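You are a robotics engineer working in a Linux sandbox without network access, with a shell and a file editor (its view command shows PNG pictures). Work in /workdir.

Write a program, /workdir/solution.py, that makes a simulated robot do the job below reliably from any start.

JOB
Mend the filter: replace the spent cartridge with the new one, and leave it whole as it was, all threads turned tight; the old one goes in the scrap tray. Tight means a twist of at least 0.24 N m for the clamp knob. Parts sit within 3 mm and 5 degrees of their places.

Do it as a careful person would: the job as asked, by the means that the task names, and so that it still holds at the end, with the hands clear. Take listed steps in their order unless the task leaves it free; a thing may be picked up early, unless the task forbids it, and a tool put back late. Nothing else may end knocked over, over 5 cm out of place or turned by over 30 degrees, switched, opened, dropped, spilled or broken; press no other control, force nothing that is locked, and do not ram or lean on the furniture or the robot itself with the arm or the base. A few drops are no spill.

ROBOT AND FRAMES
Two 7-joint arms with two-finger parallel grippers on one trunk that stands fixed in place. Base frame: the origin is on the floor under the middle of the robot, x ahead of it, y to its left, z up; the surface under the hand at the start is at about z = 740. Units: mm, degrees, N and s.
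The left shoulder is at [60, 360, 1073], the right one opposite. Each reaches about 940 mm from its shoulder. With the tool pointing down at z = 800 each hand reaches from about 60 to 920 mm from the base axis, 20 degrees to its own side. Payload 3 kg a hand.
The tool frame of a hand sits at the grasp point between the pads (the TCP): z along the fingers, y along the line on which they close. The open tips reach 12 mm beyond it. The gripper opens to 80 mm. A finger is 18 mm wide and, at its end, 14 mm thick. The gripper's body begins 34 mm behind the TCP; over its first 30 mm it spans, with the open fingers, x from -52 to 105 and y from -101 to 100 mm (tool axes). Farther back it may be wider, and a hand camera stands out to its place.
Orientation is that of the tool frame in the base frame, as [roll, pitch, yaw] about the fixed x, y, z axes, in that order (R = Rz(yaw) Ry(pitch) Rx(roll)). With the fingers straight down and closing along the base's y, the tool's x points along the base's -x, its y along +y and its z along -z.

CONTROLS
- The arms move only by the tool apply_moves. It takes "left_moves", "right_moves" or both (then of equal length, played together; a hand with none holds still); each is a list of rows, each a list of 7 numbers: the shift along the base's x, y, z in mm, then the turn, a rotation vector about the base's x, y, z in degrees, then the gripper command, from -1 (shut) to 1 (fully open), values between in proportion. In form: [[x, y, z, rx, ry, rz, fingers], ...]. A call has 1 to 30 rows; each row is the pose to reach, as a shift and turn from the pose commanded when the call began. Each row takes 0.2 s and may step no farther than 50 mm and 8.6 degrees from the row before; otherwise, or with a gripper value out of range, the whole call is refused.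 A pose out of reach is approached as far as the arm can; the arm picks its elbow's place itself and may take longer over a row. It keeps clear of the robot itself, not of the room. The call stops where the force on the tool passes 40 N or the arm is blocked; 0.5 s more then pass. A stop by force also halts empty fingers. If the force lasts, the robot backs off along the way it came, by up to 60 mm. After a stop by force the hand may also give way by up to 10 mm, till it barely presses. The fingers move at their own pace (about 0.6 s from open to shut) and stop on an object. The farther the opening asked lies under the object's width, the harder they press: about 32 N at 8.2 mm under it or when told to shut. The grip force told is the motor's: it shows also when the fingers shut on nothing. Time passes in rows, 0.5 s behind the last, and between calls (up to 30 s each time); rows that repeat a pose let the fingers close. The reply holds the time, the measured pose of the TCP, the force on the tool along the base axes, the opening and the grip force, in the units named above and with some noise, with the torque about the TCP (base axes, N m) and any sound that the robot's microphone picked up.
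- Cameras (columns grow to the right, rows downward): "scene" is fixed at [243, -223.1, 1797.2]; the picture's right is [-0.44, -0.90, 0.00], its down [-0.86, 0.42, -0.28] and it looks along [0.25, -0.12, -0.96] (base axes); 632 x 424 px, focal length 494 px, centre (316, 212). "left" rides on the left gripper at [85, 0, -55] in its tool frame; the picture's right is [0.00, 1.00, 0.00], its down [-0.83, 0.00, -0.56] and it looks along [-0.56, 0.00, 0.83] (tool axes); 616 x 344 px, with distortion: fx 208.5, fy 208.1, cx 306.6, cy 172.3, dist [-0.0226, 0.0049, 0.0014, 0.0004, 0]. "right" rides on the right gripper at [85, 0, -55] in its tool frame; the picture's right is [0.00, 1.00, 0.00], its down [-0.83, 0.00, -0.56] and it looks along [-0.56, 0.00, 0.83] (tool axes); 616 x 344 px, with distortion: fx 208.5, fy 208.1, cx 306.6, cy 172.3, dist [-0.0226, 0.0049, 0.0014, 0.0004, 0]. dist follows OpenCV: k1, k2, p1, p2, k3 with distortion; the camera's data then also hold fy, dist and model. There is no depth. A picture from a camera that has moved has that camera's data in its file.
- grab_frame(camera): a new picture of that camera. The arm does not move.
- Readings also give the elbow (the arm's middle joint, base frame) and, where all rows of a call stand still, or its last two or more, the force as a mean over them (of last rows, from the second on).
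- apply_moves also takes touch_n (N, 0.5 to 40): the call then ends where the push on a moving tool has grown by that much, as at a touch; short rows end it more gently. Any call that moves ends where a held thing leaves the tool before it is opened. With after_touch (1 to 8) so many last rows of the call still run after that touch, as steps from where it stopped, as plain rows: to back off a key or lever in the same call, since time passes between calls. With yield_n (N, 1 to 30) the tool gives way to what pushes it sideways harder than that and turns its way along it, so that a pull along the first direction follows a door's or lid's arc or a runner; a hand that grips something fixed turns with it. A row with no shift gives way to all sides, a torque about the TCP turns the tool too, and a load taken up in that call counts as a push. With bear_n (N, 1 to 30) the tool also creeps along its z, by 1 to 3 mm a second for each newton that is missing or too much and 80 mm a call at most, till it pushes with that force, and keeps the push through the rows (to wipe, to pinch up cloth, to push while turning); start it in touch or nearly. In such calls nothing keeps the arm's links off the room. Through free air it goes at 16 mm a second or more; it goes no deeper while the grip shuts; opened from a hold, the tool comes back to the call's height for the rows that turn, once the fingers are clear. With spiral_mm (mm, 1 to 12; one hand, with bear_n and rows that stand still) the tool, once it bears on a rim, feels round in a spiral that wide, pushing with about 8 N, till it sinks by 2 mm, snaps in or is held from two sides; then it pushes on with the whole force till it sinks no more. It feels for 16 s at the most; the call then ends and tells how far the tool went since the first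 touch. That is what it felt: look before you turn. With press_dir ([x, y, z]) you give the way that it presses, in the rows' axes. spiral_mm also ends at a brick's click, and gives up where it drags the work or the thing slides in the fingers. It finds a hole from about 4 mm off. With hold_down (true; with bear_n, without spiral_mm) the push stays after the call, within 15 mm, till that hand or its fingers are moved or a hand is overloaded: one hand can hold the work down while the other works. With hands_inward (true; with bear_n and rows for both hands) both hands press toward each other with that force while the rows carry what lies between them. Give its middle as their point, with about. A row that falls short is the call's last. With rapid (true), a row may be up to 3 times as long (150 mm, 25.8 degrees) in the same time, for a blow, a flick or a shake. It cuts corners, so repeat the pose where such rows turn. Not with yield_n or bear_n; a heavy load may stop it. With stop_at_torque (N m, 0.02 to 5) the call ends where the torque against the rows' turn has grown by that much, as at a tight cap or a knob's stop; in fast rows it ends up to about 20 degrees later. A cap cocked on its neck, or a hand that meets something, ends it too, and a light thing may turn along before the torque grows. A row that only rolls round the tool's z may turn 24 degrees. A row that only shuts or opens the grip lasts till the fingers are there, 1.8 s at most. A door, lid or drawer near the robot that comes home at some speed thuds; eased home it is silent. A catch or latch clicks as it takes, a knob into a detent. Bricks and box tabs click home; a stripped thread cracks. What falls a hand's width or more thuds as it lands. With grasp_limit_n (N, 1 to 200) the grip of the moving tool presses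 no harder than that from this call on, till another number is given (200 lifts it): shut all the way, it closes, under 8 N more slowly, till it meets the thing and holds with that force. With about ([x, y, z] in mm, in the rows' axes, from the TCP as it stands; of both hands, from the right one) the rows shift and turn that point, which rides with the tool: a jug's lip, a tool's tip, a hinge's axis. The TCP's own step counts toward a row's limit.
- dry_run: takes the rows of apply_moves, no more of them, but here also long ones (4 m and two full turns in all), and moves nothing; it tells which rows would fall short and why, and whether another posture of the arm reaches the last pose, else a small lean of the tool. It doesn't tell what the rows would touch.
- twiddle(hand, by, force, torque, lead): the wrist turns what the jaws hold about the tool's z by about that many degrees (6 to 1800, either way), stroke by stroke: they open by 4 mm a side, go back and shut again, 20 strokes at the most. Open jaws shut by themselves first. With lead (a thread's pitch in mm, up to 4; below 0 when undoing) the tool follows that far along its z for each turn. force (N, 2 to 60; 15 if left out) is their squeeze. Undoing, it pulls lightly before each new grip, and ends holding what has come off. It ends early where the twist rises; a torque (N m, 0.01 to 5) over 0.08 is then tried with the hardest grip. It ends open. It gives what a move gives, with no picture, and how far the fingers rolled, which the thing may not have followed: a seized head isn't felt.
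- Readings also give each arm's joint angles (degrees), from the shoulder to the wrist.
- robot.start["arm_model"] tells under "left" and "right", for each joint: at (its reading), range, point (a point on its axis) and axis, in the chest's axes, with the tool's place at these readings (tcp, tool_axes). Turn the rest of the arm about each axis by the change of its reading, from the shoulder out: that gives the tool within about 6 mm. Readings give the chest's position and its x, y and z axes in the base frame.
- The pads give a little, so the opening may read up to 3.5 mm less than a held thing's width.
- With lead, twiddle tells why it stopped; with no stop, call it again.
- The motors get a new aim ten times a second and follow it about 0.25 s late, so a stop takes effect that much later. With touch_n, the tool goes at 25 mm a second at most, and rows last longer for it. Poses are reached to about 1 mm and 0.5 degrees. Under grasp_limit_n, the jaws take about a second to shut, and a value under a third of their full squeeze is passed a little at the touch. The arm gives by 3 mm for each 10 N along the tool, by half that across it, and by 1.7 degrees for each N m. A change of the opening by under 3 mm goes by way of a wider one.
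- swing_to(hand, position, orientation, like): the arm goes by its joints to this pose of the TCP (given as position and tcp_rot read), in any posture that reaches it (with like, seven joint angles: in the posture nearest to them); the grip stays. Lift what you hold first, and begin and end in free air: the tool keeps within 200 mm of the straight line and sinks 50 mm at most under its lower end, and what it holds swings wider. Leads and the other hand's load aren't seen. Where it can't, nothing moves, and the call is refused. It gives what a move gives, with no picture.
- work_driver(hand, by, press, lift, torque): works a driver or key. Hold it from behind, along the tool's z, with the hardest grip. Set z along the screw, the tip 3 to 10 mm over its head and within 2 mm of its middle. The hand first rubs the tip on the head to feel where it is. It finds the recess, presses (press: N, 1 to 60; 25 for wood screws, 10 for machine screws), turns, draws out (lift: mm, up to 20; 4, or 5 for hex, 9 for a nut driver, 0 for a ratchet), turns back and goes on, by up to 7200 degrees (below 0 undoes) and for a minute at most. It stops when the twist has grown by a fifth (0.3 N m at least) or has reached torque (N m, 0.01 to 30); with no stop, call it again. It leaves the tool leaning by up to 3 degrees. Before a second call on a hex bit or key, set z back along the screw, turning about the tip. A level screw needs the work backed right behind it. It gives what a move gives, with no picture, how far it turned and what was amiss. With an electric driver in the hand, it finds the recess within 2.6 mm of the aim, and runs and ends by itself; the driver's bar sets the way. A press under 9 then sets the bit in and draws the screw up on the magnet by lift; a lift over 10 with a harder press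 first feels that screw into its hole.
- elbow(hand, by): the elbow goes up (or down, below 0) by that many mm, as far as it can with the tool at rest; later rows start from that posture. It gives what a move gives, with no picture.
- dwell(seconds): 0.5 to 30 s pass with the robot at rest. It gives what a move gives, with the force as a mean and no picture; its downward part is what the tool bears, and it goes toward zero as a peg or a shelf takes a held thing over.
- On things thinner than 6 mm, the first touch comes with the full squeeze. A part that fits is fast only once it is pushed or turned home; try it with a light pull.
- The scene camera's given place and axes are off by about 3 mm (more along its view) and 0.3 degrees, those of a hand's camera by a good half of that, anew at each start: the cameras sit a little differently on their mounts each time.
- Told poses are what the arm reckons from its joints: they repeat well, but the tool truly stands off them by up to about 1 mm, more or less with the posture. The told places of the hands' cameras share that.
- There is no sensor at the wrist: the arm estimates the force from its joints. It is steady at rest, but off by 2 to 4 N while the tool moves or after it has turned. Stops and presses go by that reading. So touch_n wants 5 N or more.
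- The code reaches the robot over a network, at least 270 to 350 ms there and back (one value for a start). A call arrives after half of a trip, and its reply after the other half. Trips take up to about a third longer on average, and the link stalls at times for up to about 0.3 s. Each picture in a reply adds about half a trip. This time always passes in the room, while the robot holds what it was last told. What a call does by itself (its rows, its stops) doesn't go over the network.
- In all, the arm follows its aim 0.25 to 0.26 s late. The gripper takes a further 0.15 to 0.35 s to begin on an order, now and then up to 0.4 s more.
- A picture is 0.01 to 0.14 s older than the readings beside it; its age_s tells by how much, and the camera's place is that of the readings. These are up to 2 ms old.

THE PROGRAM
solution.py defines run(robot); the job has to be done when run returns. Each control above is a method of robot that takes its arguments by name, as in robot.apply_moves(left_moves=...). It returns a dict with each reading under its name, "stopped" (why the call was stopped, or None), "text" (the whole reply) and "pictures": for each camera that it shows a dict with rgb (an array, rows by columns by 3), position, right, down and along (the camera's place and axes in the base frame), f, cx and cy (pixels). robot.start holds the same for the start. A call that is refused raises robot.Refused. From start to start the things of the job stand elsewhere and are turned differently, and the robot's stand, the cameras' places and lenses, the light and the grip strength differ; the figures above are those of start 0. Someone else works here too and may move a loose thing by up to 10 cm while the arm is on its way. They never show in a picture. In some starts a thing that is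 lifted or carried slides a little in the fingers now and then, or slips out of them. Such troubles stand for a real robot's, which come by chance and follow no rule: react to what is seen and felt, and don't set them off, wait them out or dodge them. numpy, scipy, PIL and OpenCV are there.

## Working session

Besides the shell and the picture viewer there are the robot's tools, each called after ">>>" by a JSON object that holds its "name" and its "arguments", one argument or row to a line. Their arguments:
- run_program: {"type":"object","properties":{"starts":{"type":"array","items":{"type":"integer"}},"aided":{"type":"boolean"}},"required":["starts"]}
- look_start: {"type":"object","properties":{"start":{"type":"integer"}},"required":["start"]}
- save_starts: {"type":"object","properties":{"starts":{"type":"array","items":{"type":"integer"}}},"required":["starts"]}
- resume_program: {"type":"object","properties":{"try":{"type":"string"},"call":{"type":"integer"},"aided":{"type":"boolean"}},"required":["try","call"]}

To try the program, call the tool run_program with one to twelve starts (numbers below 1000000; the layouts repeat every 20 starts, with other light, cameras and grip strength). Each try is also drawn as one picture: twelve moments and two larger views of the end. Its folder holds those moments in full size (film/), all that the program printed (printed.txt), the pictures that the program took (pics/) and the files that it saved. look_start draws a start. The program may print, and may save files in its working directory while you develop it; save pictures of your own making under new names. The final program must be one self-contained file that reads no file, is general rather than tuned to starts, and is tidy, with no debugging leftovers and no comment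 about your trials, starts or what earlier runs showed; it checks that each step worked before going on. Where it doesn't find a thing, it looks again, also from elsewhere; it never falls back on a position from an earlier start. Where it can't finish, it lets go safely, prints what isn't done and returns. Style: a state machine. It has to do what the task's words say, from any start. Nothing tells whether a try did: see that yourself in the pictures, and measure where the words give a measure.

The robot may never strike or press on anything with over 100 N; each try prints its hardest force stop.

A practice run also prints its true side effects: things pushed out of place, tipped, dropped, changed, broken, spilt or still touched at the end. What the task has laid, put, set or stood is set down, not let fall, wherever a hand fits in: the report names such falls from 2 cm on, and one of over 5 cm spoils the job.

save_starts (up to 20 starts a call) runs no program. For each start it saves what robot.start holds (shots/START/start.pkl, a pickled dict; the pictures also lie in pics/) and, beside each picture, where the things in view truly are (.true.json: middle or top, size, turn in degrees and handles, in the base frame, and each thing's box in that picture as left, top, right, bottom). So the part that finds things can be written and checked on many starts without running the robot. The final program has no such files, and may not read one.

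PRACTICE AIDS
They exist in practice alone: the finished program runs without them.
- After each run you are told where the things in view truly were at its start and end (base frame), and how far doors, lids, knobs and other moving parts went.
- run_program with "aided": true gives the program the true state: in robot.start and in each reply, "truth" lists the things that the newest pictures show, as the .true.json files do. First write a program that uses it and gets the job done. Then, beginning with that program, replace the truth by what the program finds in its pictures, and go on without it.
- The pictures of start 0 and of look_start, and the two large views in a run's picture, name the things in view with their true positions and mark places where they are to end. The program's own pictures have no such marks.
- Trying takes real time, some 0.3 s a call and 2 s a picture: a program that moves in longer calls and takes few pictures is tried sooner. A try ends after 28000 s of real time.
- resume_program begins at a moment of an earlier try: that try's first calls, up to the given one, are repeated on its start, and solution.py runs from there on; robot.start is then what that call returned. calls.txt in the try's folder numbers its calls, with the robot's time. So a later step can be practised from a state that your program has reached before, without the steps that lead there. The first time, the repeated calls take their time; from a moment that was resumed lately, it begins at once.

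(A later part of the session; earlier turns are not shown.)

>>> {"name": "run_program", "arguments": {
  "starts": [17,18,19,0,1,4],
  "aided": true
}}

```text
start 17: the program ran to its end; ended at 556 s after 219 calls; force stops 0; side effects: none; picture: runs/015_start17/film.png
truly, at the start (base frame, mm): new cartridge middle [363.0, -29.0, 790.0], turned -54.0 degrees; filter housing middle [440.0, -135.0, 837.0], turned -90.0 degrees; clamp knob middle [440.0, -135.0, 916.0], turned -90.0 degrees; scrap tray top [355.0, -325.0, 744.0], turned 62.0 degrees; scrap tray middle [355.0, -325.0, 757.0], turned -118.0 degrees; tap bonnet middle [510.0, 164.0, 755.0], turned 90.0 degrees
truly, at the end (base frame, mm): new cartridge middle [363.0, -29.0, 790.0], turned -54.0 degrees; filter housing middle [440.0, -135.0, 837.0], turned -90.0 degrees; clamp knob middle [544.0, -287.0, 757.0], turned 75.0 degrees; scrap tray top [355.0, -325.0, 744.0], turned 62.0 degrees; water filter leaflet middle [739.0, -282.0, 873.0], turned -84.0 degrees; scrap tray middle [355.0, -325.0, 757.0], turned -118.0 degrees
the clamp knob slipped out of the fingers
the clamp knob cannot be taken from above
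the clamp knob cannot be taken from above
the fingers did not get hold of the clamp knob
the clamp knob cannot be taken from above
the fingers did not get hold of the clamp knob
the clamp knob cannot be taken from above
the fingers did not get hold of the clamp knob
the clamp knob cannot be taken from above
the fingers did not get hold of the clamp knob
the clamp knob cannot be taken from above
the fingers did not get hold of the clamp knob
cannot go on: the fingers did not get hold of the clamp knob
not done: clamp knob to the bench; housing to the bench; pressure disc to the bench; spent cartridge to the tray; new cartridge to the rod; pressure disc to the rod; housing to the rod; clamp knob to the rod

start 18: the program ran to its end; ended at 670 s after 256 calls; force stops 0; side effects: none; picture: runs/015_start18/film.png
truly, at the start (base frame, mm): new cartridge middle [659.0, -150.0, 790.0], turned 50.0 degrees; filter housing middle [590.0, -285.0, 837.0], turned -90.0 degrees; clamp knob middle [590.0, -285.0, 916.0], turned -90.0 degrees; scrap tray top [530.0, -440.0, 744.0], turned 90.0 degrees
truly, at the end (base frame, mm): new cartridge middle [659.0, -150.0, 790.0], turned 50.0 degrees; filter housing middle [590.0, -285.0, 837.0], turned -90.0 degrees; clamp knob middle [485.0, -114.0, 757.0], turned -14.0 degrees; scrap tray top [530.0, -440.0, 744.0], turned 90.0 degrees; tap bonnet middle [660.0, 14.0, 755.0], turned 90.0 degrees; tap bonnet middle [660.0, 73.0, 755.0], turned 90.0 degrees; brass collar middle [595.0, 14.0, 746.0], turned 90.0 degrees; brass collar middle [595.0, 72.0, 746.0], turned 90.0 degrees; tap bonnet middle [660.0, 130.0, 755.0], turned 90.0 degrees; drip grille middle [754.0, 48.0, 751.0], turned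 -89.0 degrees; seal ring middle [530.0, 14.0, 744.0], turned 90.0 degrees; brass collar middle [595.0, 130.0, 746.0], turned 90.0 degrees; seal ring middle [530.0, 72.0, 744.0], turned 90.0 degrees; seal ring middle [530.0, 130.0, 744.0], turned 90.0 degrees; ball washer middle [465.0, 14.0, 745.0], turned 90.0 degrees; beer tap leaflet middle [939.0, 70.0, 873.0], turned -90.0 degrees
the clamp knob slipped out of the fingers
the clamp knob cannot be taken from above
the clamp knob cannot be taken from above
the clamp knob cannot be taken from above
the fingers did not get hold of the clamp knob
the clamp knob cannot be taken from above
the fingers did not get hold of the clamp knob
the clamp knob cannot be taken from above
the fingers did not get hold of the clamp knob
the clamp knob cannot be taken from above
the fingers did not get hold of the clamp knob
the clamp knob cannot be taken from above
the fingers did not get hold of the clamp knob
cannot go on: the fingers did not get hold of the clamp knob
not done: clamp knob to the bench; housing to the bench; pressure disc to the bench; spent cartridge to the tray; new cartridge to the rod; pressure disc to the rod; housing to the rod; clamp knob to the rod

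start 19: the program ran to its end; ended at 1501 s after 562 calls; force stops 0; side effects: filter housing is still touched; picture: runs/015_start19/film.png
truly, at the start (base frame, mm): new cartridge middle [520.0, -115.0, 790.0], turned -132.0 degrees; filter housing middle [540.0, -335.0, 837.0], turned -90.0 degrees; clamp knob middle [540.0, -335.0, 916.0], turned -90.0 degrees; scrap tray top [505.0, -543.0, 744.0], turned 80.0 degrees; ball washer middle [415.0, -36.0, 745.0], turned 90.0 degrees; scrap tray middle [505.0, -543.0, 757.0], turned -100.0 degrees; ball washer middle [415.0, 22.0, 745.0], turned 90.0 degrees
truly, at the end (base frame, mm): new cartridge middle [540.0, -335.0, 828.0], turned -74.0 degrees; pressure disc middle [540.0, -335.0, 884.0], turned -77.0 degrees; filter housing middle [404.0, -321.0, 1075.0], turned 0.0 degrees; clamp knob middle [644.0, -215.0, 751.0], turned 76.0 degrees; scrap tray top [505.0, -543.0, 744.0], turned 80.0 degrees; ball washer middle [415.0, -36.0, 745.0], turned 90.0 degrees; seal ring middle [480.0, -36.0, 744.0], turned 90.0 degrees; brass collar middle [545.0, -36.0, 746.0], turned 90.0 degrees; scrap tray middle [505.0, -543.0, 757.0], turned -100.0 degrees; blue badge middle [460.0, 545.0, 785.0], turned -90.0 degrees; ball washer middle [415.0, 22.0, 745.0], turned 90.0 degrees
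the clamp knob slipped out of the fingers
the clamp knob cannot be taken from above
the clamp knob cannot be taken from above
the fingers did not get hold of the clamp knob
the clamp knob cannot be taken from above
the fingers did not get hold of the clamp knob
the clamp knob cannot be taken from above
the fingers did not get hold of the clamp knob
the clamp knob cannot be taken from above
the fingers did not get hold of the clamp knob
the clamp knob cannot be taken from above
the place for the clamp knob is no longer free
the place for the clamp knob is no longer free
the spent cartridge slipped out of the fingers
the new cartridge slipped out of the fingers
the new cartridge cannot be taken from above
the new cartridge cannot be taken from above
the pressure disc slipped out of the fingers
the housing slipped out of the fingers
the housing cannot be taken from above
Traceback (most recent call last):
  File "solution.py", line 1452, in run
    _run(_Robot(robot))
    ~~~~^^^^^^^^^^^^^^^
  File "solution.py", line 1487, in _run
    job = Job(R()); job.run()
                    ~~~~~~~^^
  File "solution.py", line 1374, in run
    state = state()
  File "solution.py", line 1440, in g
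    r = f(self, *a, **k)
  File "solution.py", line 1187, in carry_to_bench
    view = self.measure_hold()
  File "solution.py", line 1009, in measure_hold
    self.in_hand = locate_held(view, self.part, *self.as_gripped) or self.in_hand
                   ~~~~~~~~~~~^^^^^^^^^^^^^^^^^^^^^^^^^^^^^^^^^^^
  File "solution.py", line 1424, in g
    import time; t=time.process_time(); r = f(*a, **k); t=time.process_time()-t; _log(' ', name, fmt(r, *a, **k), 'cpu %.0f' % t if t > 2 else ''); return r
                                            ~^^^^^^^^^
  File "solution.py", line 461, in locate_held
    scores = view.edge_support(pixels, normals[shown]).mean(1) - (0.05 if long else 0.15) * oddness
             ~~~~~~~~~~~~~~~~~^^^^^^^^^^^^^^^^^^^^^^^^
  File "solution.py", line 242, in edge_support
    xx, xy, yy = np.moveaxis(self.read(self.slopes, pixels), -1, 0)
                             ~~~~~~~~~^^^^^^^^^^^^^^^^^^^^^
  File "solution.py", line 186, in read
    return np.concatenate([cv2.remap(image, pixels[i:i + 30000], None, cv2.INTER_LINEAR)
                           ~~~~~~~~~^^^^^^^^^^^^^^^^^^^^^^^^^^^^^^^^^^^^^^^^^^^^^^^^^^^^
cv2.error: OpenCV(4.12.0) /io/opencv/modules/imgproc/src/imgwarp.cpp:1703: error: (-215:Assertion failed) !_map1.empty() in function 'remap'

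start 0: the program ran to its end; ended at 709 s after 299 calls; force stops 0; side effects: filter new on the floor; picture: runs/015_start0/film.png
truly, at the start (base frame, mm): new cartridge middle [441.0, -262.0, 790.0], turned 59.0 degrees; filter housing middle [540.0, -335.0, 837.0], turned -90.0 degrees; clamp knob middle [540.0, -335.0, 916.0], turned -90.0 degrees; scrap tray top [484.0, -460.0, 744.0], turned 63.0 degrees; seal ring middle [480.0, -36.0, 744.0], turned 90.0 degrees; ball washer middle [415.0, -36.0, 745.0], turned 90.0 degrees; brass collar middle [545.0, -36.0, 746.0], turned 90.0 degrees; tap bonnet middle [610.0, -36.0, 755.0], turned 90.0 degrees; seal ring middle [480.0, 22.0, 744.0], turned 90.0 degrees; ball washer middle [415.0, 22.0, 745.0], turned 90.0 degrees; brass collar middle [545.0, 22.0, 746.0], turned 90.0 degrees; tap bonnet middle [610.0, 22.0, 755.0], turned 90.0 degrees; seal ring middle [480.0, 80.0, 744.0], turned 90.0 degrees; ball washer middle [415.0, 80.0, 745.0], turned 90.0 degrees; brass collar middle [545.0, 80.0, 746.0], turned 90.0 degrees; tap bonnet middle [610.0, 80.0, 755.0], turned 90.0 degrees
truly, at the end (base frame, mm): new cartridge middle [98.0, -311.0, 23.0], turned -79.0 degrees; pressure disc middle [436.0, -615.0, 746.0], turned 101.0 degrees; filter housing middle [516.0, -135.0, 807.0], turned -90.0 degrees; clamp knob middle [613.0, -198.0, 751.0], turned -145.0 degrees; spent cartridge middle [482.0, -458.0, 794.0], turned -26.0 degrees; scrap tray top [484.0, -460.0, 744.0], turned 63.0 degrees; water filter leaflet middle [773.0, -481.0, 873.0], turned -95.0 degrees; scrap tray middle [484.0, -460.0, 757.0], turned -117.0 degrees; tap bonnet middle [610.0, -36.0, 755.0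], turned 90.0 degrees; brass collar middle [545.0, -36.0, 746.0], turned 90.0 degrees; seal ring middle [480.0, -36.0, 744.0], turned 90.0 degrees; tap bonnet middle [610.0, 22.0, 755.0], turned 90.0 degrees; drip grille middle [702.0, -3.0, 751.0], turned -90.0 degrees
the pressure disc slipped out of the fingers
the pressure disc cannot be taken from above
the spent cartridge slipped out of the fingers
the spent cartridge cannot be taken from above
the new cartridge slipped out of the fingers
the new cartridge cannot be taken from above
cannot go on: the hand has no room to handle the new cartridge
not done: new cartridge to the rod; pressure disc to the rod; housing to the rod; clamp knob to the rod

start 1: the program ran to its end; ended at 835 s after 335 calls; force stops 0; side effects: none; picture: runs/015_start1/film.png
truly, at the start (base frame, mm): new cartridge middle [461.0, -20.0, 790.0], turned -26.0 degrees; filter housing middle [540.0, -135.0, 837.0], turned -90.0 degrees; clamp knob middle [540.0, -135.0, 916.0], turned -90.0 degrees; scrap tray top [440.0, -306.0, 744.0], turned 92.0 degrees; tap bonnet middle [610.0, 164.0, 755.0], turned 90.0 degrees; tap bonnet middle [610.0, 222.0, 755.0], turned 90.0 degrees; brass collar middle [545.0, 164.0, 746.0], turned 90.0 degrees; drip grille middle [702.0, 197.0, 751.0], turned -90.0 degrees; brass collar middle [545.0, 222.0, 746.0], turned 90.0 degrees; tap bonnet middle [610.0, 280.0, 755.0], turned 90.0 degrees; seal ring middle [480.0, 164.0, 744.0], turned 90.0 degrees; beer tap leaflet middle [889.0, 220.0, 873.0], turned -90.0 degrees; brass collar middle [545.0, 280.0, 746.0], turned 90.0 degrees; seal ring middle [480.0, 222.0, 744.0], turned 90.0 degrees; ball washer middle [415.0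, 164.0, 745.0], turned 90.0 degrees; seal ring middle [480.0, 280.0, 744.0], turned 90.0 degrees
truly, at the end (base frame, mm): new cartridge middle [540.0, -134.0, 828.0], turned -23.0 degrees; pressure disc middle [540.0, -135.0, 884.0], turned -119.0 degrees; filter housing middle [540.0, -228.0, 769.0], turned -96.0 degrees; clamp knob middle [595.0, 17.0, 751.0], turned 3.0 degrees; spent cartridge middle [440.0, -306.0, 794.0], turned -91.0 degrees; water filter leaflet middle [741.0, -269.0, 873.0], turned -94.0 degrees; scrap tray middle [438.0, -309.0, 757.0], turned -89.0 degrees
the clamp knob slipped out of the fingers
the clamp knob cannot be taken from above
the clamp knob cannot be taken from above
the new cartridge slipped out of the fingers
the pressure disc slipped out of the fingers
the housing slipped out of the fingers
the housing cannot be taken from above
cannot go on: the hand has no room to handle the housing
not done: housing to the rod; clamp knob to the rod

start 4: the program ran to its end; ended at 364 s after 166 calls; force stops 0; side effects: none; picture: runs/015_start4/film.png
truly, at the start (base frame, mm): new cartridge middle [443.0, 18.0, 790.0], turned -104.0 degrees; filter housing middle [490.0, -185.0, 837.0], turned -90.0 degrees; clamp knob middle [490.0, -185.0, 916.0], turned -90.0 degrees; scrap tray top [404.0, -323.0, 744.0], turned 100.0 degrees; water filter leaflet middle [645.0, -295.0, 873.0], turned -93.0 degrees; scrap tray middle [404.0, -323.0, 757.0], turned -80.0 degrees; tap bonnet middle [560.0, 114.0, 755.0], turned 90.0 degrees
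truly, at the end (base frame, mm): new cartridge middle [456.0, 43.0, 763.0], turned -115.0 degrees; pressure disc middle [402.0, -129.0, 746.0], turned -135.0 degrees; filter housing middle [450.0, -480.0, 807.0], turned -150.0 degrees; clamp knob middle [370.0, -80.0, 751.0], turned -156.0 degrees; spent cartridge middle [402.0, -326.0, 794.0], turned -90.0 degrees; scrap tray top [404.0, -323.0, 744.0], turned 100.0 degrees; water filter leaflet middle [645.0, -295.0, 873.0], turned -93.0 degrees; tap bonnet middle [560.0, 114.0, 755.0], turned 90.0 degrees; brass collar middle [495.0, 114.0, 746.0], turned 90.0 degrees; scrap tray middle [404.0, -323.0, 757.0], turned -80.0 degrees; seal ring middle [430.0, 114.0, 744.0], turned 90.0 degrees; tap bonnet middle [560.0, 172.0, 755.0], turned 90.0 degrees; drip grille middle [652.0, 147.0, 751.0], turned -90.0 degrees
the new cartridge slipped out of the fingers
the new cartridge cannot be taken from above
cannot go on: the hand has no room to handle the new cartridge
not done: new cartridge to the rod; pressure disc to the rod; housing to the rod; clamp knob to the rod
```

```bash
cd /workdir && ls && ls runs | tail -20 && cat build.sh && wc -l src/*.py && cat work/debug.py && cat work/x_drop.py && cat work/seg.sh work/rs.sh work/sum.sh
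```

```text
build.sh
pics
runs
shots
solution.py
src
start0
work
011_start12
011_start13
011_start14
011_start15
011_start16
011_start9
012_start2
013_start0
013_start1
013_start17
013_start18
013_start19
013_start4
014_start2
015_start0
015_start1
015_start17
015_start18
015_start19
015_start4
#!/bin/bash
cd /workdir
if [ "$1" = final ]; then cat src/*.py > solution.py; else cat src/*.py work/debug.py $1 > solution.py; fi
python3 -c "import solution" && date
   79 src/a_head.py
  282 src/b_view.py
  193 src/c_find.py
  130 src/d_arm.py
   99 src/dd_room.py
  599 src/e_job.py
 1382 total


# ======== development logging only ========
import functools as _ft, traceback as _tb
np.set_printoptions(precision=2, suppress=True, linewidth=200)
_LOG = []; _T = []; _LAST = {}
_NAMES = {'clamp knob': 'clamp knob', 'housing': 'filter housing', 'pressure disc': 'pressure disc', 'spent cartridge': 'spent cartridge', 'new cartridge': 'new cartridge', 'closed filter': 'filter housing'}
_S = {'truth': [], 't': 0, 'n': 0, 'pic': 0}
def _log(*a): _LOG.append('%3d %5.1f ' % (_S['n'], _S['t']) + ' '.join(str(x) for x in a))
def _true(part):
    for t in _S['truth']:
        if t['name'] == _NAMES[part.name]: return 'TRUE %s foot %s tilt %s' % (t['centre'], t['foot_top_z'][0], t['tilt'])
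    return ''
_print = print
def print(*a): _log('PRINT', *a); _print(*a)
class _Robot:
    def __init__(s, r): s.r = r; s.start = r.start; s.Refused = r.Refused; _S['truth'] = r.start.get('truth', [])
    def __getattr__(s, name):
        def f(**kw):
            rep = getattr(s.r, name)(**kw)
            _S['n'] += 1; _S['t'] = rep.get('time', _S['t']); _S['truth'] = rep.get('truth', _S['truth'])
            if name == 'twiddle': _log('KEYS', [k for k in rep if not k.startswith(('left','right','chest'))])
            if name == 'dry_run': _log('  DRY', rep['text'][:200].replace('\n', ' | '))
            elif name == 'grab_frame': _S['pic'] += 1; _log('  pic #%d' % _S['pic'], rep.get('right_position', '')); _T.append(_S['truth'])
            elif 'right_position' in rep:
                k = 'left' if 'left_moves' in kw or kw.get('hand') == 'left' else 'right'
                extra = [x[:170] for x in rep['text'].split('\n') if not x.startswith(('left', 'right', 'chest', 'time'))]
                rows = kw.get(k + '_moves')
                job = _S.get('job'); held = job and job.arm.load
                _log('  mv', name if not rows else '%d' % len(rows), k[0], rep[k + '_position'], rep[k + '_tcp_rot'], 'F', rep[k + '_force'], 'gap', rep[k + '_finger_gap'], rep[k + '_gripper_force'], 'q', [round(q) for q in rep[k + '_joint angles']], 'el', round(rep[k + '_elbow'][1]), ' | '.join(extra).replace("(right hand): the force on the tool changed by as much as was asked; the commanded pose now", "TOUCH"), _true(held) if held else '')
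            job = _S.get('job')
            for t in _S['truth']:
                if 'centre' not in t or t['name'] not in [*_NAMES.values(), 'scrap tray', 'water filter leaflet']: continue
                c = np.array(t.get('centre') or t.get('top') or [0, 0, 0], float)
                if t['name'] in _LAST and np.linalg.norm(c - _LAST[t['name']]) > 4 and not (job and job.arm.load and _NAMES[job.arm.load.name] == t['name']): _log('MOVED', t['name'], _LAST[t['name']], '->', c, t.get('tilt'))
                _LAST[t['name']] = c
            return rep
        return f
def _wrap(name, fmt):
    f = globals()[name]
    def g(*a, **k):
        import time; t=time.process_time(); r = f(*a, **k); t=time.process_time()-t; _log(' ', name, fmt(r, *a, **k), 'cpu %.0f' % t if t > 2 else ''); return r
    globals()[name] = g
_wrap('locate', lambda r, v, part, g, *a, **k: '%s v%d t%d -> %s %.2f %s' % (part.name, len(v), len(g), r[0] and '%s tilt %.0f hd %.0f' % (part.middle(r[0]), tilt(r[0].axis), heading(r[0].axis)), r[1], _true(part)))
def _fh(r, v, part, *a):
    p, R, _ = v.hand
    if r is None: return 'NONE ' + _true(part)
    r = (r, float(r is a[0]))
    return '%s foot %s swing %.1f roll %.1f same %d centre %s %s' % (part.name, r[0].foot, np.degrees(np.arctan2(r[0].axis[0], -r[0].axis[2])), np.degrees(np.arcsin(r[0].axis[1])), r[1], p + R @ r[0].point(part.height / 2), _true(part))
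_wrap('locate_held', _fh)
_wrap('locate_tray', lambda r, *a, **k: '%s %s' % (r, [(t['top'], t['yaw']) for t in _S['truth'] if t['name'] == 'scrap tray' and 'top' in t]))
def _wrapm(name, show=False):
    f = getattr(Job, name)
    @_ft.wraps(f)
    def g(self, *a, **k):
        _S['job'] = self
        if not show: _log('STATE', name, self.plan and (self.part.name, self.goal))
        r = f(self, *a, **k)
        if show: _log(' ', name, r)
        if name == 'calibrate': _log('  CAL', self.rod, self.arm.mount_error, _true(CLOSED))
        return r
    setattr(Job, name, g)
for _n in 'find_filter survey calibrate take approach approach_stack lean_in grip look_again unscrew lift carry_to_bench carry_to_tray set_down check_standing fit check_seat start_thread run_down tighten check_tray recover withdraw'.split():
    if hasattr(Job, _n): _wrapm(_n)
for _n in 'free_spot seat_error hover twist examine'.split():
    if hasattr(Job, _n): _wrapm(_n, True)
_run = run
def run(robot):
    try:
        _run(_Robot(robot))
    except Exception:
        print(_tb.format_exc())
    finally:
        import json; json.dump(_T, open('truths.json', 'w'))
        open('log.txt', 'w').write('\n'.join(_LOG) + '\n')

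def _run(robot):
    rng = np.random.default_rng(int(abs(sum(robot.start['pictures']['right']['rgb'][::7, ::7].astype(int).ravel()))))
    todo = [(p, g) for p, g in PLAN if rng.random() < _SHARE[g]]
    class R:
        start = robot.start; Refused = robot.Refused
        def __getattr__(s, n): return getattr(robot, n)
        def apply_moves(s, **kw):
            a = job.arm
            rows = np.array(kw.get('right_moves', [[0] * 7]))
            if a.load and not job.detour and job.plan[0] in todo:
                foot = job.held_pose().foot[2] - BENCH
                off = np.linalg.norm(a.place[:2] - job.rod) > 40
                if off and (job.goal == 'rod' and rows[-1, 2] > 50 or job.goal != 'rod' and rows[-1, 2] < -50):
                    todo.remove(job.plan[0])
                    h = rng.uniform(60, 120) - foot
                    if job.goal == 'tray':
                        sp = job.free_spot(); way = np.r_[sp[:2] - a.place[:2], 0, 0, 0, 0]
                        robot.apply_moves(right_moves=[[*(way * k / 12), -1] for k in range(1, 13)])
                    cl = job.clutter(); here = np.array(robot.dwell(seconds=0.5)['right_position'])
                    for k in range(200):
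                        ang = rng.uniform(0, 6.28); spin = rng.uniform(22, 50) * np.array([np.cos(ang), np.sin(ang), 0])
                        if cl.room(here + UP * h, turn(spin) @ a.axes) > 15 and (h + foot > 90 or abs(spin @ a.axes[:, 0]) < 25): break
                        h += 2
                    _log('INJECT', a.load.name, round(h + foot), spin)
                    robot.apply_moves(right_moves=[[0, 0, h * k / 6, 0, 0, 0, -1] for k in range(1, 7)] + [[0, 0, h, *(spin * k / 6), -1] for k in range(1, 7)])
                    robot.apply_moves(right_moves=[[0, 0, 0, 0, 0, 0, 1]] * 6 + [[0, 0, 12 * k, *(-spin * k / 6), 1] for k in range(1, 7)])
                    return robot.apply_moves(right_moves=[[0, 0, 0, 0, 0, 0, -1]])
            return robot.apply_moves(**kw)
    job = Job(R()); job.run()
_SHARE = {'rod': 0.8, 'bench': 0.4, 'tray': 0.5}
#!/bin/bash
# seg.sh RUN from to  (call numbers)
awk -v a=$2 -v b=$3 '$1>=a && $1<=b' /workdir/runs/$1/log.txt | sed -E 's/ el -?[0-9]+//; s/ +/ /g; s/, /,/g; s/\.0([],])/\1/g; s/locate_held/held/; s/the commanded pose.*TRUE/TRUE/; s/TOUCH[^T]*/TOUCH /' | { if [ -z "$4" ]; then sed -E 's/ q \[[^]]*\]//'; else cat; fi; } | cut -c1-${W:-200} | head -70
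#!/bin/bash
# rescue summary
for d in /workdir/runs/$1*; do echo "== $(basename $d)"; sed -n '/INJECT/,$p' $d/log.txt | grep -E "INJECT|PRINT|MOVED|DRY|hover.*lean=(np.float64.)?-?[1-9][0-9]|locate .* (v3|t[0-9][0-9]+) |stopped in.*(force limit|blocked|passed)" | sed -E 's/ q \[.*el -?[0-9]+//; s/ +/ /g; s/np.float64//g; s/array//; s/(\.[0-9])[0-9]+/\1/g; s/Stance//' | cut -c1-${W:-190} | head -${2:-25}; done
#!/bin/bash
# sum.sh RUNPREFIX [pattern] [max lines per run]
P=${2:-"MOVED|PRINT|CAL|same 0|NONE|twiddle"}
for d in /workdir/runs/$1*; do echo "== $(basename $d)"; grep -E "$P" $d/log.txt | sed -E 's/ q \[.*el -?[0-9]+//; s/ +/ /g; s/locate_held/held/; s/the twist at the wrist rose to the//' | cut -c1-170 | head -${3:-25}; done
```

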